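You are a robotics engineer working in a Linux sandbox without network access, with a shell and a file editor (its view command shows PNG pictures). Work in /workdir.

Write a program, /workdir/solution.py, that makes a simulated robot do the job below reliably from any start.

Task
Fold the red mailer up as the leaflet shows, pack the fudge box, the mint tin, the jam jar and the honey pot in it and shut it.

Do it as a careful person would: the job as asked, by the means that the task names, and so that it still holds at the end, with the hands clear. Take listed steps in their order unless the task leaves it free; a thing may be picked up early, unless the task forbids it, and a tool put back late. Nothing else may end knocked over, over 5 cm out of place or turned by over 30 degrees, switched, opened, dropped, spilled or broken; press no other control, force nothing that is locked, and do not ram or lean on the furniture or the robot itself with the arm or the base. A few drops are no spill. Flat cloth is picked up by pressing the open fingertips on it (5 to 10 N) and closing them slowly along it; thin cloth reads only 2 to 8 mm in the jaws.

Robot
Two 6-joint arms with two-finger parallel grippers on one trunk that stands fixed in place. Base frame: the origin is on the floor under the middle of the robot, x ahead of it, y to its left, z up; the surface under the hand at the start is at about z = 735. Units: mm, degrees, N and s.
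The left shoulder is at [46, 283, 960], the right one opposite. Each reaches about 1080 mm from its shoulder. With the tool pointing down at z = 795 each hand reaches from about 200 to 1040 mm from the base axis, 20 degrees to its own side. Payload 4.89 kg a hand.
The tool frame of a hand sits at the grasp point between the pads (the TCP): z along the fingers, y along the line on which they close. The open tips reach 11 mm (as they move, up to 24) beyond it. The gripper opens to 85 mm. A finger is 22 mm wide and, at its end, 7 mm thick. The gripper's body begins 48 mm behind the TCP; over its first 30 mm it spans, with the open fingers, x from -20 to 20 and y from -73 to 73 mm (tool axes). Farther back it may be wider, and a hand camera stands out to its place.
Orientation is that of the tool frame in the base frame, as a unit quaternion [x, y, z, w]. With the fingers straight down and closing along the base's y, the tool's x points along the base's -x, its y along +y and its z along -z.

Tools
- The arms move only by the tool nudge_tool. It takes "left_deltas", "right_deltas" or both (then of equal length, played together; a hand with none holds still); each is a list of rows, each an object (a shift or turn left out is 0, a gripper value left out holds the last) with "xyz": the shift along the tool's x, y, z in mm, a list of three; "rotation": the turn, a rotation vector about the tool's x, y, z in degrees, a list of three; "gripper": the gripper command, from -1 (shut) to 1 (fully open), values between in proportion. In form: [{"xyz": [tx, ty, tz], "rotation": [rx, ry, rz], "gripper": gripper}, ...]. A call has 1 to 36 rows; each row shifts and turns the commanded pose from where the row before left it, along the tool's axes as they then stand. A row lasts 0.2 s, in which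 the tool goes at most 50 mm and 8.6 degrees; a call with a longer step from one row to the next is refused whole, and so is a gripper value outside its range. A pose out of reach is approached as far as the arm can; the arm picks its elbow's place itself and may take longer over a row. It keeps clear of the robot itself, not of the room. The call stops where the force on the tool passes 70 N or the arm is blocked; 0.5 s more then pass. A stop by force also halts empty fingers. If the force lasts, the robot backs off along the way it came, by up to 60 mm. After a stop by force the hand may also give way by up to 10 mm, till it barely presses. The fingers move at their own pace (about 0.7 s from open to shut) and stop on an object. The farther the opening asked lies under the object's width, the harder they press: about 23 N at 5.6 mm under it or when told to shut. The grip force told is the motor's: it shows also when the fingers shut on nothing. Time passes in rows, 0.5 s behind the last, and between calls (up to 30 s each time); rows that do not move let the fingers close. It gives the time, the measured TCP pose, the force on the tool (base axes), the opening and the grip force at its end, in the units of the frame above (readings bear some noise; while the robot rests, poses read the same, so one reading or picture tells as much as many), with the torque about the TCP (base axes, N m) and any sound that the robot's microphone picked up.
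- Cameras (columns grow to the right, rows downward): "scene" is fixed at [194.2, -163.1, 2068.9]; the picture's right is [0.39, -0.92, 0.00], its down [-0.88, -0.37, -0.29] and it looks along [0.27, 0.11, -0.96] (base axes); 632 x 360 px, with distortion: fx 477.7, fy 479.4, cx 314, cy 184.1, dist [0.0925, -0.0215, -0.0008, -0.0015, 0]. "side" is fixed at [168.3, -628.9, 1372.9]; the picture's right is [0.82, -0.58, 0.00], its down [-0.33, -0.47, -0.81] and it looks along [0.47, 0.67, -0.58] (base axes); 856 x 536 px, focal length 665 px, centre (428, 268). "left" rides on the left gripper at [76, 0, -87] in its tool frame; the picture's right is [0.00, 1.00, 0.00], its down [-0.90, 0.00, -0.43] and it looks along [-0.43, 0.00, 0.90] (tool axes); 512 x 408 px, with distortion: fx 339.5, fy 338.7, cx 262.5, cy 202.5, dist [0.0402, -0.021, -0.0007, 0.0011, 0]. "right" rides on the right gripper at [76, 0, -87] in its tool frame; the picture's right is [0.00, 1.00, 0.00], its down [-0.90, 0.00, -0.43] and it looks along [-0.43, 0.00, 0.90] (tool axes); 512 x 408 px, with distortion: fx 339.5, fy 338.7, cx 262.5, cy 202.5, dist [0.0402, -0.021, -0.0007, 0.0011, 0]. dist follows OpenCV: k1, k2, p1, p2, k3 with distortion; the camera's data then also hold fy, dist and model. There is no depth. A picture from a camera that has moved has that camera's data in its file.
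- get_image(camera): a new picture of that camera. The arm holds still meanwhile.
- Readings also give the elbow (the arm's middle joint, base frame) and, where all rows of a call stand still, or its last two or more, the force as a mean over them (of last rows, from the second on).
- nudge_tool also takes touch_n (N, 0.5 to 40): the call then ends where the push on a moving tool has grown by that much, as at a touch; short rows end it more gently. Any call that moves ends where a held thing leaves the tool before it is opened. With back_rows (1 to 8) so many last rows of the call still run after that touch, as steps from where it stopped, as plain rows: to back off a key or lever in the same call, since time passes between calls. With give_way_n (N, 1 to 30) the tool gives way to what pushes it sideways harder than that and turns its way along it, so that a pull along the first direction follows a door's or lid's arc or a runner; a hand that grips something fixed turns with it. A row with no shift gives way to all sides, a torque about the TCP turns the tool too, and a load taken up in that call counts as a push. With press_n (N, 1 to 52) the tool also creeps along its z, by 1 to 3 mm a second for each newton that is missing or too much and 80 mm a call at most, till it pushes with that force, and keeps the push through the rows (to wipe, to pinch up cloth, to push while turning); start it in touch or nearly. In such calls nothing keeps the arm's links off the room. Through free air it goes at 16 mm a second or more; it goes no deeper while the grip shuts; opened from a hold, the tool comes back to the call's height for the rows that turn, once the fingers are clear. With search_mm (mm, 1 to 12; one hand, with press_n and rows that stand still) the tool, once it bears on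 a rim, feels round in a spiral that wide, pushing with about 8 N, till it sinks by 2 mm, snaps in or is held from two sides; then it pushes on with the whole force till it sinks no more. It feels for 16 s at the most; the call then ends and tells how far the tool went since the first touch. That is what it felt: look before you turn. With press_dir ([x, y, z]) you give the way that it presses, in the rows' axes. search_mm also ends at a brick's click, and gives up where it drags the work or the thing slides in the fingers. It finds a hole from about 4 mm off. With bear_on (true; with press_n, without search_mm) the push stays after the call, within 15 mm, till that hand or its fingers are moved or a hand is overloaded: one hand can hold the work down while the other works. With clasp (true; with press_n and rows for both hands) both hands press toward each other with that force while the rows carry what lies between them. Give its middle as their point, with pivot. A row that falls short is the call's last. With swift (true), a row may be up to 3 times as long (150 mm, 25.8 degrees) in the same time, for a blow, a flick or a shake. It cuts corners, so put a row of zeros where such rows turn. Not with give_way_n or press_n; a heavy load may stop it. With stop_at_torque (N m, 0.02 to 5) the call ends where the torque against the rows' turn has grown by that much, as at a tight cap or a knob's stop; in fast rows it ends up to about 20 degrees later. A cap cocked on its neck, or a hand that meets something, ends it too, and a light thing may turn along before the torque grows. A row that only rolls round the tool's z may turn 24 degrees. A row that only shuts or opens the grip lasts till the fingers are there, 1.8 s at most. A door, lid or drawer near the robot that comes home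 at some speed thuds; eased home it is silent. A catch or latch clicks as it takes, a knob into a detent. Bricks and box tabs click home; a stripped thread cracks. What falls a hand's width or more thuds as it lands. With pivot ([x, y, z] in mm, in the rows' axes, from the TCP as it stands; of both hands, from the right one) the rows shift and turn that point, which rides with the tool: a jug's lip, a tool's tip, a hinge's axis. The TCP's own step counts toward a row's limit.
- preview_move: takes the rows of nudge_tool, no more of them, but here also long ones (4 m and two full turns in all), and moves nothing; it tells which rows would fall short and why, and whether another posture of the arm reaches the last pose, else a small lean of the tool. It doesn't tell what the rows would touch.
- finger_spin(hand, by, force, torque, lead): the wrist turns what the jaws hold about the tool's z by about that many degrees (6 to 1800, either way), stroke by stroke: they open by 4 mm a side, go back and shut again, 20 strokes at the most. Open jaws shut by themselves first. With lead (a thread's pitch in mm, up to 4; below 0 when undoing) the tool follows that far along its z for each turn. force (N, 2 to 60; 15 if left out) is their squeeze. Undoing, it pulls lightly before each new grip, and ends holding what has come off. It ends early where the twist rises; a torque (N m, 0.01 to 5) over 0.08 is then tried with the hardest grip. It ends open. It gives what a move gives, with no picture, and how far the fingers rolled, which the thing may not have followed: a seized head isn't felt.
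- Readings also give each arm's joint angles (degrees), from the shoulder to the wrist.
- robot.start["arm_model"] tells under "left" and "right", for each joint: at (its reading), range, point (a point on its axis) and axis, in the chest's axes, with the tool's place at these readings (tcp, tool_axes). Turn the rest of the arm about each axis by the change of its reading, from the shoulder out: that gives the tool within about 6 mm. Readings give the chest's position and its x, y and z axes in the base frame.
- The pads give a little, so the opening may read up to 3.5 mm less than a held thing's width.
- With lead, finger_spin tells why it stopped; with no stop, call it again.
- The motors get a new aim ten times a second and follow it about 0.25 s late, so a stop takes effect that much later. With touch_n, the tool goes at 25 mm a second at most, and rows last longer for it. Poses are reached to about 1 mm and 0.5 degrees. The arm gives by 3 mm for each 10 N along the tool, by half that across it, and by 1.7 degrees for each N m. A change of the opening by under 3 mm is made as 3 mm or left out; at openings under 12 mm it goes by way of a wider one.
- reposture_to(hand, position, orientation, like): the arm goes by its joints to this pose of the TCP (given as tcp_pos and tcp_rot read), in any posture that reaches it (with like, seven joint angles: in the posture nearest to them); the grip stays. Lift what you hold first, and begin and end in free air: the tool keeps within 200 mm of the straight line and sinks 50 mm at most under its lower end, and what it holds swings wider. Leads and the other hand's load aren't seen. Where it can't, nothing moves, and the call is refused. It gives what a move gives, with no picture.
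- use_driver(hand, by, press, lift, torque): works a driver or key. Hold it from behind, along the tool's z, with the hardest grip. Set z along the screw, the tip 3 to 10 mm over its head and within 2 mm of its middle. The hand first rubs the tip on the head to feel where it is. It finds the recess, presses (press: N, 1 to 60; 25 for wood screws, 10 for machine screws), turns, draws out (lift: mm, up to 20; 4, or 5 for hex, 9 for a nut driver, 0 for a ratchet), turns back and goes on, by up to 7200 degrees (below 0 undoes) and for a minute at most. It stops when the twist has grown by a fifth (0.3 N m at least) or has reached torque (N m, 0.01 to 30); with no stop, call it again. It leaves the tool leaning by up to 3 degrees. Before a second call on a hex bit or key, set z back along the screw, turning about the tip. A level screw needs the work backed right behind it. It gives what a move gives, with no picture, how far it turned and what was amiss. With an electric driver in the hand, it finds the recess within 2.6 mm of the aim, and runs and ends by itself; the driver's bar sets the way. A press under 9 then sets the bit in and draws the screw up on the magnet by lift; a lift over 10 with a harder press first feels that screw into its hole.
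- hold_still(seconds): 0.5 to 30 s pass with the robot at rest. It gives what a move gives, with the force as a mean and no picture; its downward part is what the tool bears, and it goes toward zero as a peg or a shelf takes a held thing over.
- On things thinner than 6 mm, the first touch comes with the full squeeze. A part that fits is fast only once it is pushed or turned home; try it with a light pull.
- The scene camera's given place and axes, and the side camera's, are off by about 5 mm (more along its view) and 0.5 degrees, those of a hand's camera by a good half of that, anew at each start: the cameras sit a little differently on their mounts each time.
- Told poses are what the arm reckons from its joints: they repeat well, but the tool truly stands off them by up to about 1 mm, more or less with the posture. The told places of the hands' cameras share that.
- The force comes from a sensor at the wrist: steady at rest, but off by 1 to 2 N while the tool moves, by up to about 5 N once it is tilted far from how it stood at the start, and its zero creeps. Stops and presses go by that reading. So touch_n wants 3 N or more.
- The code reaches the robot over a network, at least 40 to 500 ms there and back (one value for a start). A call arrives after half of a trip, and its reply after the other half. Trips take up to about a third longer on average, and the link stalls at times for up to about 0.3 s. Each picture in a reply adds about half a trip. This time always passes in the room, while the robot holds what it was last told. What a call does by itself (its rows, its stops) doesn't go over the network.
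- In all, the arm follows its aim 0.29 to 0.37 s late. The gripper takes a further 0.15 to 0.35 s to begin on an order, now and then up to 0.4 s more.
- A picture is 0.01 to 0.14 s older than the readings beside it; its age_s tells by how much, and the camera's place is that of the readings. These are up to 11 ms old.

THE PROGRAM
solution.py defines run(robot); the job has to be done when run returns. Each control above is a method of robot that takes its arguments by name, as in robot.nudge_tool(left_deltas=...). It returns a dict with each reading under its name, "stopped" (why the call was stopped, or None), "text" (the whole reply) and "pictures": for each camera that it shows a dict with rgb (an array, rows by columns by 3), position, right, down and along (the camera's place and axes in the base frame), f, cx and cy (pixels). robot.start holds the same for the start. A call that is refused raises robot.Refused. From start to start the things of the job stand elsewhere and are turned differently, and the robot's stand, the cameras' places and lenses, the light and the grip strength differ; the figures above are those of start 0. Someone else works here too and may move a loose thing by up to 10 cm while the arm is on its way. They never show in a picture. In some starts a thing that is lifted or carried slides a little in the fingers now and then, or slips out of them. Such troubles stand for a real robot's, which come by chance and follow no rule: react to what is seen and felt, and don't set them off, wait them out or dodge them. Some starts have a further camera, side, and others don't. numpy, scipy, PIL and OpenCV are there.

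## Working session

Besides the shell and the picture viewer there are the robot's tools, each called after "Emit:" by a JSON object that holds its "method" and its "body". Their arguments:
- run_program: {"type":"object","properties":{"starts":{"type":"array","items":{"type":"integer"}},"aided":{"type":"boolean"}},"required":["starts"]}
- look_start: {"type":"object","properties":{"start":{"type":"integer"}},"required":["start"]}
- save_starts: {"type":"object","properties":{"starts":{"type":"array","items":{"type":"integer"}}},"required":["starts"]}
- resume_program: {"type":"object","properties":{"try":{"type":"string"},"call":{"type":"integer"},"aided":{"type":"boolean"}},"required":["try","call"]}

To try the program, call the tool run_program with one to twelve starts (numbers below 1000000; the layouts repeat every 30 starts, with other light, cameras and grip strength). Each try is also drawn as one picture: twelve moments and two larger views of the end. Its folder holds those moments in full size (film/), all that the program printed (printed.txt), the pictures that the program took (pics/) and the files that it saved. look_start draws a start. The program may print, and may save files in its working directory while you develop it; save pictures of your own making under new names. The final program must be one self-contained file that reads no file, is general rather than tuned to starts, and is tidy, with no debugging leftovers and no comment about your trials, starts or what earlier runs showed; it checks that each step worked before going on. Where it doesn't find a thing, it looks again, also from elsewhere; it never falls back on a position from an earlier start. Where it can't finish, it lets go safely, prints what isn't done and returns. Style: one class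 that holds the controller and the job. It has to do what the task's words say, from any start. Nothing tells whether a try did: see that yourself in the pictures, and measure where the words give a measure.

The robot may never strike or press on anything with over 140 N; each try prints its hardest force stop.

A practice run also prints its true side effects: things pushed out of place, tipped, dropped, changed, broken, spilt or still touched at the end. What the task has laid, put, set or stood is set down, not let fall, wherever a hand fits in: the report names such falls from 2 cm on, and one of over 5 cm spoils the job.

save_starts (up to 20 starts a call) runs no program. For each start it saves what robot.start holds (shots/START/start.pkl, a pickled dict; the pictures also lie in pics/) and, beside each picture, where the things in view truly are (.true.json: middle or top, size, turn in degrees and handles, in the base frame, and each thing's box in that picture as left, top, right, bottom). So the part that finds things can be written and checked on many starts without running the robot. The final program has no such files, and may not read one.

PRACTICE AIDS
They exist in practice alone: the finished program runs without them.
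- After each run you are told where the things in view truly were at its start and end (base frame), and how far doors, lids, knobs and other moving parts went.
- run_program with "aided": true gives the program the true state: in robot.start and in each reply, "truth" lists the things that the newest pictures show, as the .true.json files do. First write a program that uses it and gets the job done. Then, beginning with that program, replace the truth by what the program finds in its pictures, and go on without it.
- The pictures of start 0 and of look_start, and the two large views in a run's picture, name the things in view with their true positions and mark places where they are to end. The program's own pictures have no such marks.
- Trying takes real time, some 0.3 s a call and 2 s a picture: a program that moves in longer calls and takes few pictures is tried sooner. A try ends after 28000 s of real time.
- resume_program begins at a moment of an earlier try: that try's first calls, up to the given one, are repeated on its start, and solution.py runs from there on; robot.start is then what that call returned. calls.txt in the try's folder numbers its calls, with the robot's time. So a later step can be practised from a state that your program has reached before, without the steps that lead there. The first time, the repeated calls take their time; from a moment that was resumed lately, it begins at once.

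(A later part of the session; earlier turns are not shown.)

```bash
cd /workdir && cat src/b_motion.py src/d_look.py src/d_slide.py
```

```text
class MailerJob:
    def __init__(self, robot):
        self.robot = robot
        self.reading = dict(robot.start)
        self.box = np.zeros(3)  # x, y and heading of the mailer frame
        self.angles = dict.fromkeys(PANELS, 0.0)
        self.edge = self.leaflet = None  # base x of the table's front edge and of the leaflet's foot
        self.spots = {}  # x, y and yaw of the treats that stand on the table
        self.mounts = {}
        self.aim = {}
        self.width = {side: float(self.read(side, "grip_width")) for side in HAND}
        for side in HAND:
            self.take_aim_from_reading(side)

    # ---------------------------------------------------------------- controller

    def read(self, side, name):
        return np.array(self.reading[f"{HAND[side]}_{name}"], float)

    def to_base(self, point):
        return turn_z(self.box[2]) @ point + [self.box[0], self.box[1], TABLE]

    def to_mailer(self, point):
        return turn_z(-self.box[2]) @ (point - np.array([self.box[0], self.box[1], TABLE]))

    def force(self, side):
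        """The force on a hand in the mailer frame, mirrored for the left hand."""
        return turn_z(-self.box[2]) @ self.read(side, "contact_force") * [side, 1, 1]

    def sag(self, side):
        """How far a hand stands off its aim, in the base frame."""
        return self.read(side, "tcp_pos") - self.aim[side][:3]

    def tip(self, side):
        """Where the point between the fingertips is, in the (mirrored) mailer frame."""
        reach = Rotation.from_quat(self.read(side, "tcp_rot")).apply([0.0, 0.0, tip_reach(self.width[side])])
        return self.to_mailer(self.read(side, "tcp_pos") + reach) * [side, 1, 1]

    def take_aim_from_reading(self, side):
        axes = Rotation.from_quat(self.read(side, "tcp_rot")).as_matrix()
        up = -axes[:2, 2]
        sine = np.hypot(*up)
        lean = up / max(sine, 1e-9) * np.degrees(np.arctan2(sine, -axes[2, 2]))
        twist = attitude(lean, 0.0).T @ axes
        yaw = -np.degrees(np.arctan2(twist[1, 0], twist[0, 0]))
        near = self.aim[side][5] if side in self.aim else 30.0 * side
        self.aim[side] = np.r_[self.read(side, "tcp_pos"), lean, near + wrap(yaw - near)]

    @staticmethod
    def waypoint(point, lean=(0, 0), yaw=0.0, width=0.0, offset=None):
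        """Base frame: the tool point `offset` (by default between the fingertips) lies at `point`."""
        offset = (0.0, 0.0, tip_reach(width)) if offset is None else offset
        return np.r_[point, lean, yaw, offset, width].astype(float)

    def at(self, side, point, lean=(0, 0), yaw=0.0, width=0.0, finger=0, back=0.0):
        """A waypoint in the mailer frame; finger = 1 or -1 puts that fingertip, `back` behind its pad, at the point."""
        lean = turn_z(self.box[2])[:2, :2] @ [side * lean[0], lean[1]]
        offset = (0.0, side * finger * (width / 2 + back), tip_reach(width))
        return self.waypoint(self.to_base(np.multiply(point, [side, 1, 1])), lean,
                             side * yaw + self.box[2] + 90.0, width, offset)

    def shifted(self, side, shift, width=None):
        """The present aim, moved by a shift in the (mirrored) mailer frame."""
        aim = self.aim[side]
        point = aim[:3] + turn_z(self.box[2]) @ np.multiply(shift, [side, 1, 1])
        return self.waypoint(point, aim[3:5], aim[5], self.width[side] if width is None else width, (0, 0, 0))

    def interpolate(self, side, path, step, turn):
        """One TCP pose and opening for each row along a list of waypoints."""
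        poses, last = [], self.aim[side]
        for goal in path:
            offset = goal[6:9]
            start = np.r_[last[:3] + attitude(last[3:5], last[5]) @ offset, last[3:]]
            change = goal[:6] - start
            angle = np.hypot(*change[3:5]) + abs(change[5])
            swing = np.radians(angle) * np.linalg.norm(offset)
            length = np.linalg.norm(change[:3])
            count = int(np.ceil(max(length / step, (length + swing) / 49.0, angle / turn, 1.0) - 1e-6))
            for part in np.arange(1, count + 1) / count:
                pose = start + part * change
                last = np.r_[pose[:3] - attitude(pose[3:5], pose[5]) @ offset, pose[3:]]
                poses.append(np.r_[last, goal[9]])
        return poses

    def rows(self, side, poses):
        rows, last = [], self.aim[side]
        for pose in poses:
            axes, new_axes = attitude(last[3:5], last[5]), attitude(pose[3:5], pose[5])
            rows.append({"xyz": (axes.T @ (pose[:3] - last[:3])).tolist(),
                         "rotation": Rotation.from_matrix(axes.T @ new_axes).as_rotvec(degrees=True).tolist(),
                         "gripper": float(np.clip(pose[6] / 42.5 - 1.0, -1.0, 1.0))})
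            last = pose
        return rows

    def move(self, paths, step=45.0, turn=8.5, carrying=False, **options):
        """Run the hands in `paths` through their waypoints; returns why the motion stopped, if it did."""
        poses = {side: self.interpolate(side, path, step, turn) for side, path in paths.items()}
        while any(poses.values()):
            count = min(36, max(map(len, poses.values())))
            batch = {side: (own + own[-1:] * count)[:count] for side, own in poses.items() if own}
            reply = self.robot.nudge_tool(**options, **{
                f"{HAND[side]}_deltas": self.rows(side, own) for side, own in batch.items()})
            self.reading.update(reply)
            stopped, short = reply["stopped"], "short by" in reply["text"]
            for side, own in batch.items():
                self.aim[side], self.width[side] = own[-1][:6], own[-1][6]
                short |= "press_n" not in options and np.linalg.norm(self.sag(side)) > 32.0
            if stopped or short or "press_n" in options:
                for side in batch:
                    self.take_aim_from_reading(side)
            if short and not stopped:
                raise OutOfReach("a hand fell short of its aim")
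            if not stopped:
                poses = {side: own[count:] for side, own in poses.items()}
            elif "left the tool" in stopped and not carrying:
                # Empty fingers that spring back from a push look like a lost load: go on.
                row = re.search(r"row (\d+)", stopped)
                done = int(row.group(1)) if row else count
                for side, own in batch.items():
                    rest = [np.r_[pose[:6], 0, 0, 0, pose[6]] for pose in poses[side][done - 1:] or own[-1:]]
                    poses[side] = self.interpolate(side, rest, 49.0, 8.55)
            elif "left the tool" in stopped or "touch_n" in options:
                return stopped
            else:
                raise Trouble(stopped)
        return None

    def free_move(self, paths, **options):
        """A motion that ends in free air, where the reading shows what the arm is really told."""
        stopped = self.move(paths, **options)
        for side in paths:
            if np.linalg.norm(self.sag(side)) > 2.0:
                self.take_aim_from_reading(side)
        return stopped

    def press(self, paths, force, direction=(0, 0, -1), **options):
        """Run waypoints while pushing with a set force along a (mirrored) mailer-frame direction."""
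        side = next(iter(paths))
        along = turn_z(self.box[2]) @ np.multiply(direction, [side, 1, 1])
        in_tool = attitude(self.aim[side][3:5], self.aim[side][5]).T @ along
        return self.move(paths, press_n=force, press_dir=in_tool.tolist(), **options)

    def wait(self, seconds):
        self.reading.update(self.robot.hold_still(seconds=seconds))

    def pause(self, side, rows=3):
        """Waypoints that keep a hand still, so that its fingers and its force reading settle."""
        return [self.shifted(side, (0, 0, 0))] * rows

    # ---------------------------------------------------------------- looking

    def looking(self, spot, yaw, tilt, distance):
        """A hand whose camera sees a spot on the table from `distance`, `tilt` off the vertical, clear of its fingers."""
        lean = turn_z(yaw)[:2, :2] @ [SIGHT - tilt, 0.0]
        offset = HAND_CAMERA + distance * np.array([-sind(SIGHT), 0.0, cosd(SIGHT)])
        return self.waypoint(np.r_[spot, TABLE] - attitude(lean, yaw) @ offset, lean, yaw, 85, (0, 0, 0))

    def look(self, paths):
        """Run the hands through their waypoints and take a picture with each."""
        with suppress(OutOfReach):
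            self.free_move({side: path + path[-1:] for side, path in paths.items()})
        return [remounted(make_view(self.robot.get_image(camera=HAND[side])["pictures"][HAND[side]], HAND[side]),
                          self.mounts) for side in paths]

    def overview(self, side, x=480.0):
        return self.looking((x, -side * 360.0), 0, np.interp(x, [480, 720], [10, 20]), 520)

    def survey(self):
        """Views of the far and the near half of the table."""
        return [view for x in (720.0, 480.0) for view in self.look({side: [self.overview(side, x)] for side in HAND})]

    def find_things(self):
        """Find the blank, learn from it how the hand cameras really sit, then find the table's limits and the treats."""
        for _ in range(3):
            views = self.survey()
            self.box = fit_mailer(views, search_blank(views), self.angles).box
            middle = self.to_base(BLANK_MIDDLE)[:2]
            for side in HAND:
                for yaw, tilt, distance, aside in CALIBRATION_VIEWS:
                    views += self.look({side: [self.looking(middle - [0, side * aside], side * yaw, tilt, distance)]})
                self.free_move({side: [self.overview(side)]})
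            fit = fit_mailer(views, self.box, self.angles, cameras=list(HAND.values()))
            if fit.confirmed.sum() > 600 and np.all(fit.confirmed > 0.7 * fit.expected - 10):
                break
        else:
            raise Trouble("the flat mailer was not found")
        self.box, self.mounts = fit.box, fit.mounts
        views = [remounted(view, self.mounts) for view in views]
        self.edge = find_table_edge(views[2:4])
        self.leaflet = find_leaflet(views[:4], self.edge)
        self.note_treats(views, TREATS)
        for name in TREATS:
            if name not in self.spots:
                self.seek(name)

    def note_treats(self, views, names):
        """Note each treat at the place on which most views agree; from afar one jar may pass for the other."""
        seen = [(name, place) for name in names for view in views for place in find_treat(view, name)
                if self.edge < place[0] < self.leaflet + 60.0]

        def votes(name, place):
            return sum(1.0 if other == name else 0.4 * (TREATS[other].label == TREATS[name].label)
                       for other, near in seen if np.hypot(*(near - place)[:2]) < 15.0)

        noted = {}
        for count, name, place in sorted(((votes(name, place), name, place) for name in names for _, place in seen),
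                                         key=lambda entry: -entry[0]):
            if count and name not in noted and all(np.hypot(*(place - other)[:2]) > 30.0 for other in noted.values()):
                noted[name] = place
        self.spots.update(noted)

    def side_of(self, spot):
        return LEFT if spot[1] > self.box[1] else RIGHT

    def seek(self, name):
        """See a treat from close by: at its last place, else round about it, else anywhere on the table."""
        last = [self.spots[name][:2]] if name in self.spots else []
        stations = [(spot, distance) for spot in last for distance in (290, 440)] + [
            ((self.edge + x, -side * y), 440) for side in sorted(HAND, key=lambda side: side * sum(spot[1] for spot in last))
            for x, y in ((120, 430), (330, 430), (300, 260), (100, 260))]
        for _ in range(16):
            spot, distance = stations.pop(0)
            side = self.side_of(spot)
            pose = self.looking(spot, side * np.interp(arm_span(side, spot) - distance / 2, [270, 330], [90, 0]), 26, distance)
            places = find_treat(self.look({side: self.over_to(side, pose)})[0], name)
            places = [place for place in places if self.edge < place[0] < self.leaflet + 60.0]
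            if places:
                place = min(places, key=lambda place: np.hypot(*(place[:2] - spot)))
                if distance < 300 and np.hypot(*(place[:2] - spot)) < 60.0:
                    self.spots[name] = place
                    return
                stations.insert(0, (place[:2], 290))
            if not stations:
                break
        raise Trouble(f"the {name} was not found")

    def over_to(self, side, pose):
        """Waypoints to a pose that leave a low place upwards."""
        return [self.shifted(side, (0, 0, max(TABLE + 130.0 - self.aim[side][2], 0.0))), pose]

    def side_views(self, middle, tilt=25.0):
        """The mailer, seen by each hand from its own side of a point on it."""
        middle = self.to_base(middle)[:2]
        return self.look({side: [self.looking(middle - [0, side * 70.0], side * 90, tilt, 490 * cosd(tilt - 25.0))] for side in HAND})

    def find_blank(self):
        """Measure the flat blank's pose; where it is not as expected, search the table for it."""
        for _ in range(3):
            views = self.side_views(BLANK_MIDDLE)
            fit = fit_mailer(views, self.box, self.angles)
            if fit.confirmed.sum() > max(0.8 * fit.expected.sum(), 150):
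                self.box = fit.box
                return views
            self.box = search_blank(self.survey())
        raise Trouble("the flat mailer was lost from sight")

    def inspect(self, wanted, tilt=25.0):
        """Measure the mailer's pose and folds; `wanted` gives the range for each fold that was just worked on."""
        views = self.side_views([0.0, -15.0, 0.0], tilt)
        loose = [name for name in PANELS if name in wanted or abs(self.angles[name]) > 1.0]
        fits = []
        for roam in (0.0, 120.0):
            fits.append(fit_mailer(views, *scan_mailer(views, self.box, self.angles, wanted, roam), loose))
            if fits[-1].confirmed.sum() > 0.7 * fits[-1].expected.sum():
                break
        fit = max(fits, key=lambda fit: fit.confirmed.sum())
        if fit.confirmed.sum() < 0.4 * fit.expected.sum():
            raise Trouble("the mailer was lost from sight")
        self.box, self.angles = fit.box, fit.angles
    # ---------------------------------------------------------------- lining the blank up

    def work_place(self):
        """Where the blank is folded: square to the robot, its front wall reaching over the table's edge."""
        return np.array([self.edge + np.interp(self.edge, [400, 490], [105, 85]), np.interp(self.edge, [400, 490], [0, -60]), -90.0])

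    def box_distance(self):
        """The base x at which the mailer is folded on, once its front wall stands."""
        return max(self.work_place()[0], min(self.edge + 225.0, 515.0))

    def blank_path(self):
        """Poses of the blank on its way to the work place; for a large turn it first goes to where there is room."""
        goal = self.work_place()
        turn = wrap(goal[2] - self.box[2])
        stops = [np.r_[self.to_base(BLANK_MIDDLE)[:2], self.box[2]],
                 np.r_[goal[:2] + (turn_z(goal[2]) @ BLANK_MIDDLE)[:2], self.box[2] + turn]]
        if abs(turn) > 25.0:
            room = [min(self.edge + 215.0, self.leaflet - 270.0), goal[1]]
            stops[1:1] = [np.r_[room, self.box[2]], np.r_[room, self.box[2] + turn]]
        path = [stops[0]]
        for start, end in zip(stops, stops[1:]):
            path += list(np.linspace(start, end, 2 + int(max(abs(end[2] - start[2]) / 4.0, np.hypot(*(end - start)[:2]) / 18.0)))[1:])
        return [pose - turn_z(pose[2]) @ BLANK_MIDDLE for pose in path]

    def cage_stroke(self, path):
        """The two opposite corners by which the hands can take the blank farthest, and the part of the path they manage."""
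        def merit(corners):
            left, right = (np.array([placed(corners[side], pose) for pose in path]) for side in (LEFT, RIGHT))
            slant = np.abs(np.degrees(np.arctan2(*(left - right).T)))
            fine = ((slant < 56) & (np.minimum(left, right)[:, 0] > self.edge + 20)
                    & (np.maximum(left, right)[:, 0] < self.leaflet - 55)
                    & (np.maximum(arm_span(LEFT, left), arm_span(RIGHT, right)) < 880))
            count = int(np.cumprod(fine).sum())
            return count, -slant[:max(count, 1)].max()

        corners = max(({side: (flip * a[0], a[1]), -side: (flip * b[0], b[1])}
                       for a, b in CAGE_CORNERS for flip in (1, -1) for side in HAND), key=merit)
        return corners, path[:max(merit(corners)[0], 2)]

    def slide_blank(self):
        """One stroke: the flat blank is caged by two opposite corners, each between open fingertips, and slid along."""
        corners, path = self.cage_stroke(self.blank_path())
        midway = (path[0][2] + path[-1][2]) / 2

        def cage(side, pose, gap, height, width=58.0):
            outward = np.sign(corners[side])
            diagonal = np.degrees(np.arctan2(*outward[::-1])) + midway
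            yaw = 30.0 * side + wrap(2 * (diagonal - 30.0 * side)) / 2 + pose[2] - midway
            spot = placed(corners[side] + outward * (gap - 18.0 / np.sqrt(2)), pose)
            return self.waypoint(np.r_[spot, TABLE + height], (0, 0), yaw, width)

        fit = fit_mailer(self.look({side: [cage(side, path[0], 6, 120, 85)] for side in HAND}), self.box, self.angles)
        if fit.confirmed.sum() < 0.6 * fit.expected.sum() or np.hypot(*(fit.box - self.box)[:2]) > 5.0:
            return
        self.free_move({side: [cage(side, path[0], 6, height) for height in (40, 12)] for side in HAND})
        low = {side: -0.7 - self.sag(side)[2] for side in HAND}
        self.move({side: [cage(side, path[0], 6, 3)] + [cage(side, path[0], 6, low[side])] * 2
                   + [cage(side, pose, 1.0, low[side]) for pose in path + path[-1:]] for side in HAND}, step=25.0)
        self.free_move({side: [cage(side, path[-1], 5, height) for height in (3, 100)] for side in HAND})
        self.box = np.r_[path[-1][:2], wrap(path[-1][2])]

    def room_at(self, spots):
        """How far spots on the table lie from all that the sliding blank and the folding hands will sweep."""
        path, goal = self.blank_path(), self.work_place()
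        corners = [(flip * x, y) for pair in CAGE_CORNERS for x, y in pair for flip in (1, -1)]
        card, fingers = (cKDTree(np.concatenate([placed(points, pose) for pose in path])).query(spots)[0]
                         for points in (OUTLINE[:, :2], corners))
        y, x = np.abs(spots - goal[:2]).T
        return np.minimum.reduce([card - 20.0, fingers - 45.0, np.maximum(x - 345.0, y - 110.0 - self.box_distance() + goal[0]), x - 225.0])

    def treats_in_way(self):
        return [name for name, spot in self.spots.items() if self.room_at(spot[None, :2])[0] < TREATS[name].width / 2 + 4.0]

    def clear_way(self):
        """Set the treats that are in the way aside, the outermost first."""
        for name in sorted(self.treats_in_way(), key=lambda name: -abs(self.spots[name][1] - self.box[1])):
            others = [spot[:2] for other, spot in self.spots.items() if other != name]
            spots = grid(np.arange(self.edge + 70.0, min(self.edge + 400.0, 820.0), 15.0), np.arange(-500.0, 501.0, 15.0), 0.0)
            spots = spots.reshape(-1, 3)[:, :2]
            room = np.minimum.reduce([self.room_at(spots) - 55.0, cKDTree(others).query(spots)[0] - 115.0,
                                      arm_span(self.side_of(self.spots[name]), spots) - 410.0])
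            self.shift_treat(name, spots[np.argmin(np.hypot(*(spots - self.spots[name][:2]).T) - 8.0 * np.minimum(room, 0.0))])

    def line_up_blank(self):
        for _ in range(12):
            self.attempt(self.clear_way)
            self.note_treats(self.find_blank(), TREATS)
            if self.treats_in_way():
                continue
            off = self.work_place() - self.box
            if abs(off[0]) < 6.0 and abs(off[1]) < 15.0 and abs(wrap(off[2])) < 2.5:
                return
            self.attempt(self.slide_blank)
        raise Trouble("the blank could not be slid to the table's edge")
```

```bash
cd /workdir && cat src/e_fold.py
```

```text
    # ---------------------------------------------------------------- folding

    def hold(self, side, x, y, lean=(30, 0), yaw=90.0, width=70.0, force=22.0, top=CARD):
        """Pin the mailer down with two spread fingertips, the hand leaning away from the work."""
        touch = top + 11.0 * sind(np.hypot(*lean))
        self.free_move({side: [self.at(side, (x, y, touch + height), lean, yaw, width) for height in (90, 12, 3)]})
        self.press({side: self.pause(side, 6)}, force, bear_on=True)

    def hold_side_strip(self, side):
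        self.hold(side, 195, -5, (30, 0), 90, 70, force=30)

    def hold_base(self, side):
        self.hold(side, 28, -5, (28, 0), 90, 24, force=32)

    def hold_wall(self, side):
        self.hold(side, 103, -8, (30, 0), 90, 60, force=32, top=59.0)

    def rest_pose(self, side):
        return self.at(side, (210, -10, 150), (10, 0), 45, 40)

    def let_go(self, side):
        """Lift a holding hand straight up and take it to its own side."""
        self.free_move({side: [self.shifted(side, (0, 0, height)) for height in (8, 20, 95)] + [self.rest_pose(side)]})

    def lift_off(self, side):
        self.free_move({side: [self.shifted(side, shift) for shift in ((0, 0, 8), (2, 0, 20), (45, 0, 90))]})

    def against(self, side, point, facing, out=0.0, up=0.0, lean=0.0):
        """The shut fingers with their flat back against a point that faces `facing` (degrees from x)."""
        outward = np.array([cosd(facing), sind(facing), 0.0])
        return self.at(side, np.r_[point, 0.0][:3] + out * outward + [0, 0, up], lean * outward[:2], abs(facing), 0,
                       -1 if facing < 0 else 1, FINGER)

    def pushing(self, side, crease, facing, angle, length, overlap, lean=0.0):
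        """The shut fingers behind a flap that stands at `angle`, reaching `overlap` past its edge."""
        slope = max(angle, 90.0 - lean)
        out = length * cosd(angle) - overlap * cosd(slope) + CARD / 2 * sind(angle)
        up = length * sind(angle) - overlap * sind(slope) + CARD / 2 * (1 - cosd(angle))
        return self.against(side, crease, facing, out, up, lean)

    def touch_down(self, side):
        """Set the fingertips lightly on the table just below them."""
        free = self.force(side)[2]
        for push in (4.0, 4.5, 5.5, 7.0, 9.0):
            self.press({side: self.pause(side, 5)}, max(push + free, 1.0))
            if self.force(side)[2] > free + 2.5:
                return
        raise Trouble("the fingers did not meet the table")

    def raise_edge(self, side, edge, facing, radius, angle, overhang=0.0):
        """Push the shut fingertips against a flat flap's outer edge and swing it up by friction.

        Where the edge overhangs the table, the fingertips reach that far below it.
        """
        outward = np.array([cosd(facing), sind(facing), 0.0])
        self.free_move({side: [self.against(side, edge, facing, *spot)
                               for spot in ((7 if overhang else -25, 85), (7, 30), (7, 12), (7, 3 - overhang))]})
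        if not overhang:
            self.touch_down(side)
        self.move({side: [self.shifted(side, -4 * outward + [0, 0, 0.5])]})
        while self.force(side) @ outward < 10.5:
            if (self.tip(side)[:2] - edge) @ outward[:2] < FINGER - 10:
                raise Trouble("the fingers found no edge to push on")
            self.press({side: self.pause(side, 6)}, 13.0, -outward)
        start = self.tip(side) - FINGER * outward
        angles = np.linspace(0, angle, 14)
        radii = radius - np.interp(angles, [0, 15, 45], [0, 0.5, 3.5])
        arc = [self.against(side, start, facing, part * cosd(turn) - radius, part * sind(turn))
               for turn, part in zip(angles, radii)]
        self.move({side: arc[1:] + arc[-1:] * (1 if overhang else 10)})
        if not overhang:
            self.free_move({side: arc[::-2][:3] + [self.against(side, start, facing, 0, 0.75 * radius),
                                                   self.against(side, start, facing, -15, radius + 10)]})

    def crease(self, side, path, depth):
        """Push a wall over along a path and bear down on it, so that it springs back to upright."""
        self.move({side: path + [path[-1] - np.eye(10)[2] * depth * part for part in (0.3, 0.6, 1, 1, 1)]})
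        self.wait(6.0)
        self.move({side: path[:-4:-1]})

    def lift_lid(self):
        """Raise the tuck flap and carry the straight lid up by it, so that only the back wall's crease bends."""
        def carry(angle, width=0.0, up=0.0):
            lean = np.interp(angle, [60, 120], [0, 8])
            radius = 182.5 + np.interp(angle, [0, 30], [0, 0.7])
            point = (55, HALF_DEPTH + radius * cosd(angle) - 24 * sind(lean), 1.5 + radius * sind(angle) + 24 * cosd(lean) + up)
            return np.r_[self.at(RIGHT, point, (6, -lean), 90)[:9], width]

        self.hold(LEFT, 32, 175, (35, 0), 90, 76, force=42)
        if self.angles["tuck"] < 30.0:
            self.raise_edge(RIGHT, (45, 301), 90, 57, 72)
        self.free_move({RIGHT: [self.at(RIGHT, (55, 264, height), (6, 0), 90, 70) for height in (70, 70, 70, 70, 14)]})
        self.move({RIGHT: [carry(0, 70)] * 2 + [carry(0, 30)] * 2 + [carry(0)] * 5}, step=10.0)
        if self.read(RIGHT, "grip_width") < 1.2:
            raise Trouble("the fingers missed the tuck flap")
        self.lift_off(LEFT)
        self.hold_side_strip(LEFT)
        self.move({RIGHT: [carry(angle) for angle in [*range(3, 31, 4), *range(35, 121, 5)]]}, carrying=True)
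        self.move({RIGHT: [carry(angle) for angle in range(112, 71, -8)]}, carrying=True)
        self.free_move({RIGHT: [carry(72, 50)] * 3 + [carry(72, 50, 55)]})

    def fold_back_wall(self):
        """Lift the lid, then push it over from behind till it lies on the base."""
        def push(angle, overlap=30.0):
            return self.pushing(RIGHT, (30, HALF_DEPTH), 90, angle, 239.5, overlap, np.interp(overlap, [30, 190], [20, 6]))

        if self.angles["back"] < 45.0:
            self.lift_lid()
        else:
            self.hold_side_strip(LEFT)
        self.free_move({RIGHT: [self.at(RIGHT, point, (6, 0), 90) for point in ((55, 195, 255), (40, 240, 195), (30, 250, 130))]})
        path = [push(angle) for angle in range(48, 121, 6)] + [push(124, overlap) for overlap in range(30, 191, 20)]
        self.move({RIGHT: path})
        self.crease(RIGHT, [push(angle, 190) for angle in (131, 138, 145, 152)], 12.0)
        self.free_move({RIGHT: path[:4:-1]})
        self.free_move({RIGHT: [self.shifted(RIGHT, (0, 10, 50)), self.at(RIGHT, (220, 60, 270), (10, 0), 90)]})
        self.let_go(LEFT)

    def fold_front_wall(self):
        """Lift the wall by its overhanging edge, then push it over till it lies on the base."""
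        def push(angle):
            return self.pushing(RIGHT, (24, -HALF_DEPTH), -90, angle, WALL, np.interp(angle, [60, 120], [18, 12]),
                                np.interp(angle, [30, 90], [0, 6]))

        self.free_move({side: [self.rest_pose(side)] for side in HAND})
        if self.angles["front"] < 20.0:
            self.hold(LEFT, 28, -10, (28, 0), 90, 62, force=42)
            self.free_move({RIGHT: [self.at(RIGHT, (150, -120, 110), (0, 0), 90)]})
            self.raise_edge(RIGHT, (24, -125), -90, WALL, 62, overhang=18.0)
            self.free_move({RIGHT: [push(angle) for angle in (54, 42, 28)]})
            self.lift_off(LEFT)
        else:
            self.free_move({RIGHT: [push(20) + np.eye(10)[2] * height for height in (90, 0)]})
        self.hold_side_strip(LEFT)
        self.crease(RIGHT, [push(angle) for angle in range(35, 148, 8)], 20.0)
        self.free_move({RIGHT: [push(angle) for angle in range(140, 79, -12)]})
        self.free_move({RIGHT: [self.shifted(RIGHT, (0, -5, 50)), self.rest_pose(RIGHT)]})
        self.let_go(LEFT)

    def push_back(self):
        """Where the mailer lies too near the robot for the leaning hands, push it away by its front wall."""
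        distance = self.box_distance() - self.box[0]
        if distance > 30.0:
            def behind(y, z):
                return self.at(RIGHT, (0, y - HALF_DEPTH - 14.0, z), (0, -8), 0, 85)

            self.free_move({RIGHT: [self.rest_pose(RIGHT), behind(-25, 100), behind(-25, 10)]})
            self.free_move({RIGHT: [behind(distance, 10)]}, step=10.0)
            self.free_move({RIGHT: [behind(distance - 20, 10), behind(distance - 25, 100)]})
            self.box[:2] = self.to_base([0.0, distance, 0.0])[:2]
            self.free_move({RIGHT: [self.rest_pose(RIGHT)]})
            self.inspect({})

    def fold_ears(self, side):
        self.free_move({hand: [self.rest_pose(hand)] for hand in HAND})
        self.hold_base(-side)
        for end, ear in ((1, "back ear"), (-1, "front ear")):
            if self.angles[ear, side] < 70.0:
                self.fold_ear(side, end)
        if side == LEFT:
            self.straighten_front_wall(side)
        self.free_move({side: [self.shifted(side, (20, 0, 10)), self.rest_pose(side)]})
        self.let_go(-side)

    def fold_ear(self, side, end):
        """Sweep the shut fingertips round the crease of the front (end = -1) or back (end = 1) ear.

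        The fingers sink as they go, so that their drag keeps the wall upright.
        """
        def behind(turn, gap=0.0, out=0.0, up=0.0):
            off = CARD / 2 + FINGER * abs(sind(turn)) + 11.0 * abs(cosd(turn)) + gap
            point = (95.0 + 42.0 * cosd(turn) + off * sind(turn) + out,
                     end * (HALF_DEPTH + 1.5 - 42.0 * sind(turn) + off * cosd(turn)),
                     np.interp(turn, [0, 80, 168], [24, 26, 10]) + up)
            lean = (np.interp(turn, [20, 120], [45, 15]), np.interp(turn, [0, 90], [0, -18])) if end > 0 else (15, 0)
            return self.at(side, point, lean)

        self.free_move({side: [behind(-25, 12, 65, 80), behind(-25, 12, 50, 15), behind(-25, 12)]})
        self.move({side: [behind(turn) for turn in np.linspace(-20, 168, 20)]})
        self.wait(4.0)
        self.free_move({side: [behind(turn, up=-0.2 * (168 - turn)) for turn in (150, 130, 110, 85)] + [behind(85, up=75)]})

    def straighten_front_wall(self, side):
        path = [self.pushing(side, (55, -HALF_DEPTH), -90, angle, WALL, 14, 6) for angle in (68, 78, 86, 92, 94, 94, 94)]
        above = path[0] + np.eye(10)[2] * 50
        self.free_move({side: [above, path[0]]})
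        self.free_move({side: path + path[3::-1] + [above]})

    def prop_back_wall(self, side):
        """Bring a hand round behind the lid and push it till the back wall is upright."""
        def push(angle):
            return self.pushing(side, (35, HALF_DEPTH), 90, angle, 239.5, 30, 20)

        self.free_move({side: [self.shifted(side, (0, 0, height)) for height in (8, 20, 95)]
                        + [self.at(side, (150, -10, 190), (20, 0), 90), self.at(side, (170, 40, 275), (10, 10), 90),
                           self.at(side, (110, 175, 250), (0, 20), 90), push(60)]})
        self.move({side: [push(angle) for angle in (66, 72, 78, 84, 88, 92, 94, 94)]})

    def stand_side(self, side):
        """Bend the inner wall up, then stand the outer wall up by it, the jaws opening round the roll."""
        def lifting(outer, roll, lean=45.0, width=0.0, out=0.0, up=0.0):
            turns = np.array([outer, outer + 7.0, outer + roll, outer + roll - 90.0])
            lengths = np.array([63.1, 6.8, 29.0, CARD / 2])
            point = (HALF_LENGTH + lengths @ cosd(turns) + out, -8, CARD / 2 + lengths @ sind(turns) + up)
            return self.at(side, point, (lean, -6), 0, width, 1, FINGER)

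        self.raise_edge(side, (229.5, 0), 0, 65, 70)
        self.free_move({side: [lifting(0, 30, out=50, up=55), lifting(0, 30, out=45), lifting(0, 30, out=20)]})
        self.move({side: [lifting(0, 30), lifting(0, 40), lifting(2, 50), lifting(6, 60)]
                   + [lifting(outer, 66) for outer in range(12, 31, 6)]
                   + [lifting(outer, 66, np.interp(outer, [30, 60], [45, 38]), np.interp(outer, [30, 50], [0, 42]))
                      for outer in range(32, 61, 2)] + [lifting(outer, 66, 38, 42) for outer in range(64, 85, 4)]}, step=8.0)

    def roll_side(self, side, prop):
        """With one finger behind the outer wall, roll the inner wall down with the other."""
        def rolling(width, height, lean, x=101.5):
            return [self.at(side, (x, 15, height + 1.5), (lean, -15), 0, width, -1)] * 3

        for stage in ((36, 52, 30), (36, 47, 20)):
            self.move({side: rolling(*stage)}, step=4.0)
        if prop:
            self.prop_back_wall(-side)
        for stage in ((38, 42, 13), (38, 36, 9), (32, 30, 5), (25, 26, 2), (18, 24, 0), (15, 22, 0, 100.5)):
            self.move({side: rolling(*stage)}, step=4.0)

    def seat_tabs(self, side):
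        """Bear on the top of the double wall with the palm and work the jaws till the tabs click into their slots."""
        self.move({side: [self.at(side, (93.0, 14, 28), (0, -38), 0, 15)]}, step=6.0, turn=4.0)
        self.move({side: [self.at(side, (94.3, 14, 16), (0, -38), 0, 14)] * 3}, step=4.0)
        for force in (26.0, 29.0, 32.0, 35.0, 39.0, 43.0):
            deeper = np.clip((force - self.force(side)[2]) / 2.4, 0.0, 9.0)
            for shift, width in ((-deeper, 14), (0, 0)):
                self.move({side: [self.shifted(side, (0, 0, shift), width)] * 5})
                if "click" in self.reading["text"]:
                    return
        raise Trouble("the tabs did not click")

    def fold_side(self, side):
        """Roll a side strip into a double wall over its ears; for the first one, the other hand props the back wall."""
        first = self.angles["outer", -side] < 45.0
        self.free_move({hand: [self.rest_pose(hand)] for hand in HAND})
        (self.hold_base if first else self.hold_wall)(-side)
        self.stand_side(side)
        self.roll_side(side, first)
        self.seat_tabs(side)
        if first:
            self.free_move({-side: [self.shifted(-side, (0, 50, 0)), self.shifted(-side, (60, 90, 60)),
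                                    self.at(-side, (220, 60, 270), (10, 0), 90)]})
        self.free_move({side: [self.at(side, (92, 14, 20), (0, -38), 0, 24)] * 4
                        + [self.at(side, (92, 0, 95), (0, -38), 0, 24), self.rest_pose(side)]})
        if not first:
            self.let_go(-side)
```

```bash
cd /workdir && cat src/f_pack.py src/g_shut.py src/h_job.py src/z_run.py; cat dev/x7.py; cat build.py
```

```text
    # ---------------------------------------------------------------- packing

    def holding(self, treat, spot, yaw, height, width):
        """The jaws round a treat whose foot is `height` above a spot on the table."""
        lean = turn_z(yaw)[:2, :2] @ [-treat.lean, 0.0]
        point = np.r_[spot[:2], TABLE + height + treat.grip + 7.0 * cosd(treat.lean)]
        return self.waypoint(point, lean, yaw, width, (0.0, 0.0, tip_reach(treat.width) - 7.0))

    def holds(self, side, treat):
        return abs(self.read(side, "grip_width") - treat.width + 1.5) < 5.5

    def grasp_yaw(self, name, treat):
        """The yaw that keeps the hand clear of other treats, of the mailer's walls and of the arm's own shoulder."""
        spot = self.spots[name]
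        side = self.side_of(spot)
        card = place_points(OUTLINE[:, :3], OUTLINE_PANEL, self.box, self.angles)
        neighbours = np.reshape([other[:2] for key, other in self.spots.items() if key != name], (-1, 2))

        def room(yaw):
            pose = np.r_[spot[:2], yaw]
            fingers, body = placed([(0, 48), (0, -48)], pose), placed([(0, 70), (0, -70), (-85, 0), (-130 * sind(treat.lean) - 85, 0)], pose)
            return min(0.0, gap(fingers, neighbours) - 70.0, gap(body, card[card[:, 2] > TABLE + 20.0, :2]) - 35.0,
                       arm_span(side, placed((-265.0 * sind(treat.lean), 0), pose)) - 375.0) - 0.05 * abs(yaw - side * 5.0)

        yaws = wrap(spot[2] + np.array([-90.0, 90.0])) if name == "fudge box" else np.arange(-120.0, 121.0, 15.0)
        return max((yaw for yaw in yaws if abs(yaw) < 140.0), key=room)

    def pick(self, name, treat):
        """Take a treat off the table, after a last look from just above it; returns the hand and its yaw."""
        for _ in range(5):
            self.seek(name)
            spot, yaw = self.spots[name], self.grasp_yaw(name, treat)
            side = self.side_of(spot)
            view, = self.look({side: [self.holding(treat, spot, yaw, height, 85) for height in (110, 50)]})
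            if not any(np.hypot(*(place - spot)[:2]) < 5.0 for place in find_treat(view, name)):
                continue
            self.move({side: [self.holding(treat, spot, yaw, 34, 85)]})
            if not self.move({side: [self.holding(treat, spot, yaw, 0, 85)]}, touch_n=8.0):
                self.move({side: [self.holding(treat, spot, yaw, 0, 0)] * 3})
                lost = self.move({side: [self.holding(treat, spot, yaw, height, 0) for height in (6, 15)]}, carrying=True)
                if not lost and self.holds(side, treat):
                    return side, yaw
            self.free_move({side: [self.shifted(side, (0, 0, 0), 85)] * 4 + [self.holding(treat, spot, yaw, 60, 85)]})
        raise Trouble(f"the {name} could not be picked up")

    def set_down(self, side, treat, spot, yaw, floor):
        """Lower a treat till it stands, open the fingers a little and lift them off it."""
        self.move({side: [self.holding(treat, spot, yaw, floor - 1.5, 0)]}, step=5.0, carrying=True, touch_n=5.0)
        self.free_move({side: [self.shifted(side, (0, 0, 0), treat.width + 8)] * 2})
        self.free_move({side: [self.holding(treat, spot, yaw, height, treat.width + 8) for height in (20, 45, 75)]})

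    def carry(self, name, treat, side, stops, floor):
        """Carry a treat through (spot, yaw, height) stops and set it down; notes where it was last in the fingers."""
        try:
            lost = self.move({side: [self.holding(treat, *stop, 0) for stop in stops]}, carrying=True)
            spot, yaw, _ = stops[-1]
        except Trouble:
            lost, spot, yaw = None, self.aim[side][:2], self.aim[side][5]
        if lost or not self.holds(side, treat):
            print(f"The {name} slipped out of the fingers.")
            spot = self.aim[side][:2]
            self.free_move({side: [self.shifted(side, (0, 0, 60), treat.width + 8)]})
        else:
            self.set_down(side, treat, spot, yaw, floor)
        self.spots[name] = np.r_[spot, yaw + 90.0]

    def shift_treat(self, name, goal):
        """Move a treat to another spot on the table."""
        treat = TREATS[name]._replace(lean=0.0)
        side, yaw = self.pick(name, treat)
        self.carry(name, treat, side, [(self.spots[name], yaw, 48), (goal, 0, 48), (goal, 0, 48), (goal, 0, 15)], 0.0)
        self.free_move({side: self.over_to(side, self.overview(side))})

    def look_inside(self, side):
        """The points of the box's floor (mailer frame) that something stands on."""
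        view, = self.look({side: [self.rest_pose(side)] * bool(abs(self.tip(side)[0]) > 70.0)
                           + [self.at(side, (30, -30, 170), (0, -10), 0, 85), self.looking(self.box[:2], 0, 12, 380)]})
        self.box = fit_mailer([view], self.box, self.angles).box
        points = grid(np.arange(-84.0, 85.0), np.arange(-52.0, 53.0), 24.0) - [0.0, 0.0, TABLE]
        covered = np.uint8(sample(view["red"], project(view, points @ turn_z(self.box[2]).T + self.to_base(np.zeros(3)))) < 0)
        self.free_move({side: [self.at(side, (210, -20, 280), (0, 0), 0, 85), self.rest_pose(side)]})
        return points[cv2.morphologyEx(covered, cv2.MORPH_OPEN, np.ones((9, 9))) > 0, :2]

    def free_place(self, name, covered):
        """The treat with its own place in the box or, where another has come to lie there, the nearest free one."""
        def cost(treat):
            x, y = np.abs(covered - treat.place).T
            return (np.sum(np.hypot(x, y) < treat.width / 2) + 0.2 * np.sum((x < treat.width / 2 + 10.0) & (y < 11.0))
                    + 5.0 * np.hypot(*np.subtract(treat.place, own.place)))

        own = TREATS[name]
        shifts = np.linspace(-1.0, 1.0, 31) * (66.0 - own.width / 2)
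        return min([own] + [own._replace(place=(x, y), lean=lean) for x in shifts for y, lean in ((-25.0, 0.0), (30.0, 20.0))], key=cost)

    def put_in(self, name, treat):
        """Carry a treat round the front of the open lid and set it down at its place in the box."""
        side, yaw = self.pick(name, treat)
        start, along = self.to_mailer(np.r_[self.spots[name][:2], 0.0]), self.box[2] + 90.0
        out, gate, wall, inside, place = placed([(side * max(side * start[0], 230.0), start[1]), (side * 230.0, -15.0),
                                                 (side * 190.0, -15.0), (treat.place[0], -15.0), treat.place], self.box)
        self.carry(name, treat, side, [(self.spots[name], yaw, 48), (out, yaw, 48), (gate, along, 48), (wall, along, 88),
                                       (inside, along, 88), (place, along, 70), (place, along, 70), (place, along, 45),
                                       (place, along, CARD + 20)], CARD)

    def pack(self):
        """Pack the treats one by one; each counts as packed once more of the box's floor is seen to be covered."""
        covered = np.zeros((0, 2))
        for name in TREATS:
            for _ in range(4):
                side, before = self.side_of(self.spots[name]), len(covered)
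                self.attempt(self.put_in, name, self.free_place(name, covered))
                covered = self.look_inside(side)
                if len(covered) > before + 400:
                    del self.spots[name]
                    break
            else:
                raise Trouble(f"the {name} could not be put in the box")

    # ---------------------------------------------------------------- shutting

    def fold_wing(self, side):
        """Sweep the shut fingertips round the wing's crease, low down, where they hardly bend the lid."""
        def behind(turn, gap=0.0, out=0.0, up=0.0):
            off = CARD / 2 + FINGER * abs(sind(turn)) + 11.0 * abs(cosd(turn)) + gap
            radius = np.interp(turn, [0, 90], [42, 38])
            point = (87.0 + radius * cosd(turn) + off * sind(turn) + out,
                     HALF_DEPTH - radius * sind(turn) + off * cosd(turn), 118.0 + up)
            return self.at(side, point, (np.interp(turn, [20, 120], [45, 15]), np.interp(turn, [0, 90], [0, -18])))

        self.free_move({hand: [self.rest_pose(hand)] for hand in HAND})
        self.hold_wall(-side)
        self.free_move({side: [behind(-25, 12, 65, 40), behind(-25, 12, 50), behind(-25, 12)]})
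        self.move({side: [behind(turn) for turn in np.linspace(-20, 170, 20)]})
        self.wait(4.0)
        self.free_move({side: [behind(turn) for turn in (150, 130, 110, 85)] + [behind(85, 10, 40, 30), self.rest_pose(side)]})
        self.let_go(-side)

    def crease_tuck(self, side):
        """Pinch the tuck flap from above and bend it over, the lid leaning back to make room."""
        def pinch(lid, tuck, width=0.0, out=0.0):
            turns, lengths = np.array([lid, lid + tuck]), np.array([119.5, 22.0 + out])
            point = (35, HALF_DEPTH - lengths @ sind(turns), 64.5 + lengths @ cosd(turns))
            return np.r_[self.at(side, point, (0, -lid - tuck), 90)[:9], width]

        self.free_move({side: [self.at(side, (190, 30, 265), (0, 0), 90, 80), pinch(0, 3, 80, 50), pinch(0, 3, 80)]})
        self.move({side: [pinch(0, 3)] * 2})
        self.move({side: [pinch(-0.28 * tuck, tuck) for tuck in range(12, 101, 8)]}, carrying=True)
        self.wait(3.0)
        self.move({side: [pinch(-28 + 4.5 * k, 100 - 5 * k) for k in range(1, 9)]}, carrying=True)
        self.free_move({side: [pinch(2, 58, 40)] * 4 + [pinch(2, 58, 40, 50), pinch(-4, 30, 40, 80)]})

    def tuck_in(self, side):
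        """Fold the tuck flap over, then straddle it and the lid and swing both down till the flap is in the box."""
        def straddle(lid, tuck, width=43.0, out=0.0):
            lean = np.interp(lid, [0, 20, 73], [-3, 0, 36])
            turns = np.array([lid, lid + tuck, lid + tuck - 90.0, lean])
            lengths = np.array([119.5, (43.0 * cosd(lid - lean) - 2.0) / sind(112), CARD / 2, out])
            point = (15, HALF_DEPTH - lengths @ sind(turns), 64.5 + lengths @ cosd(turns))
            return self.at(side, point, (12, -lean), 90, width, 1, FINGER if lid + tuck < 90 + lean else 0.0)

        self.free_move({side: [straddle(0, 50, out=45), straddle(0, 50, out=15)]})
        self.move({side: [straddle(0, tuck) for tuck in (50, 60, 72, 84, 96, 104, 112, 112)]})
        self.move({side: [straddle(lid, np.interp(lid, [62, 73], [112, 104])) for lid in np.linspace(4, 73, 24)]})
        self.free_move({side: [straddle(73, 104, 50, 15), straddle(73, 104, 60, 60)]})

    def press_lid(self, side):
        self.free_move({side: [self.at(side, (10, -42, height), (8, 0), 0, 60) for height in (150, 110)]})
        self.move({side: [self.at(side, (10, -42, 63), (8, 0), 0, 60)]}, step=6.0)
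        self.wait(6.0)
        self.let_go(side)

    def shut_lid(self):
        self.free_move({hand: [self.rest_pose(hand)] for hand in HAND})
        self.hold_wall(RIGHT)
        self.crease_tuck(LEFT)
        self.tuck_in(LEFT)
        self.press_lid(LEFT)
        self.let_go(RIGHT)

    # ---------------------------------------------------------------- the job

    def back_off(self):
        """Open the fingers a little, draw both hands back and up, and take them to their own sides."""
        for side in HAND:
            self.take_aim_from_reading(side)
            self.width[side] = min(self.read(side, "grip_width") + 12.0, 85.0)
        with suppress(Trouble):
            self.free_move({side: self.pause(side, 4) + [np.r_[self.aim[side], 0, 0, 45, self.width[side]]] for side in HAND}, step=15.0)
        with suppress(Trouble):
            self.free_move({side: [self.shifted(side, (0, 0, max(TABLE + 275.0 - self.aim[side][2], 0.0)))] for side in HAND}, step=30.0)
        with suppress(Trouble):
            self.free_move({side: [self.overview(side)] for side in HAND})

    def attempt(self, action, *arguments):
        """Run an action; if it runs into trouble, get the hands clear so that the result can be looked at."""
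        try:
            action(*arguments)
        except Trouble as trouble:
            print(f"Backing off: {trouble}")
            self.back_off()

    def achieve(self, wanted, action, *arguments, tilt=25.0):
        """Do a folding step, look at the result, and repeat it until the folds stand within their `wanted` ranges."""
        for _ in range(3):
            self.attempt(action, *arguments)
            self.inspect(wanted, tilt)
            if all(low <= self.angles[name] <= high for name, (low, high) in wanted.items()):
                return
        raise Trouble("the card did not stay folded")

    def fold_long_walls(self):
        upright, flat = (68.0, 108.0), (-45.0, 30.0)
        self.achieve({"back": upright, "lid": (-20, 20), "tuck": (-20, 70), **{("back ear", side): flat for side in HAND}},
                     self.fold_back_wall)
        self.achieve({"front": upright, **{("front ear", side): flat for side in HAND}}, self.fold_front_wall)
        self.push_back()

    def fold_all_ears(self):
        for side in (RIGHT, LEFT):
            self.achieve({(ear, side): (70, 120) for ear in ("back ear", "front ear")}, self.fold_ears, side)

    def fold_side_walls(self):
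        for side in (LEFT, RIGHT):
            self.achieve({("outer", side): (80, 100), ("top", side): (65, 115), ("inner", side): (65, 115)}, self.fold_side, side)

    def shut(self):
        self.inspect({})
        for side in (RIGHT, LEFT):
            self.achieve({("wing", side): (70, 115)}, self.fold_wing, side)
        # Seen from low down, a lid that is not quite shut stands out above the walls.
        self.achieve({"lid": (85, 125), "tuck": (75, 105)}, self.shut_lid, tilt=55.0)

    def work(self):
        steps = [("finding the mailer and the treats", self.find_things), ("lining the blank up", self.line_up_blank),
                 ("folding up the back and front walls", self.fold_long_walls), ("folding the ears in", self.fold_all_ears),
                 ("rolling the side walls", self.fold_side_walls), ("packing the treats", self.pack), ("shutting the lid", self.shut)]
        for number, (_, step) in enumerate(steps):
            try:
                step()
            except (Trouble, self.robot.Refused) as trouble:
                print(f"Stopped: {trouble}. Not done: {'; '.join(what for what, _ in steps[number:])}.")
                self.back_off()
                return
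        print("The mailer is folded, packed and shut.")


def run(robot):
    MailerJob(robot).work()
def experiment(j):
    j.verbose=False
    j.work()
import sys,glob,re
parts=sorted(glob.glob('/workdir/src/*.py'))
txt=''.join(open(p).read() for p in parts if not(p.endswith('z_run.py') and len(sys.argv)>1))
if len(sys.argv)>1: txt+=open('/workdir/dev/harness.py').read()+open(sys.argv[1]).read()
open('/workdir/solution.py','w').write(txt); compile(txt,'solution.py','exec'); open('/workdir/log.txt','w').close()
```

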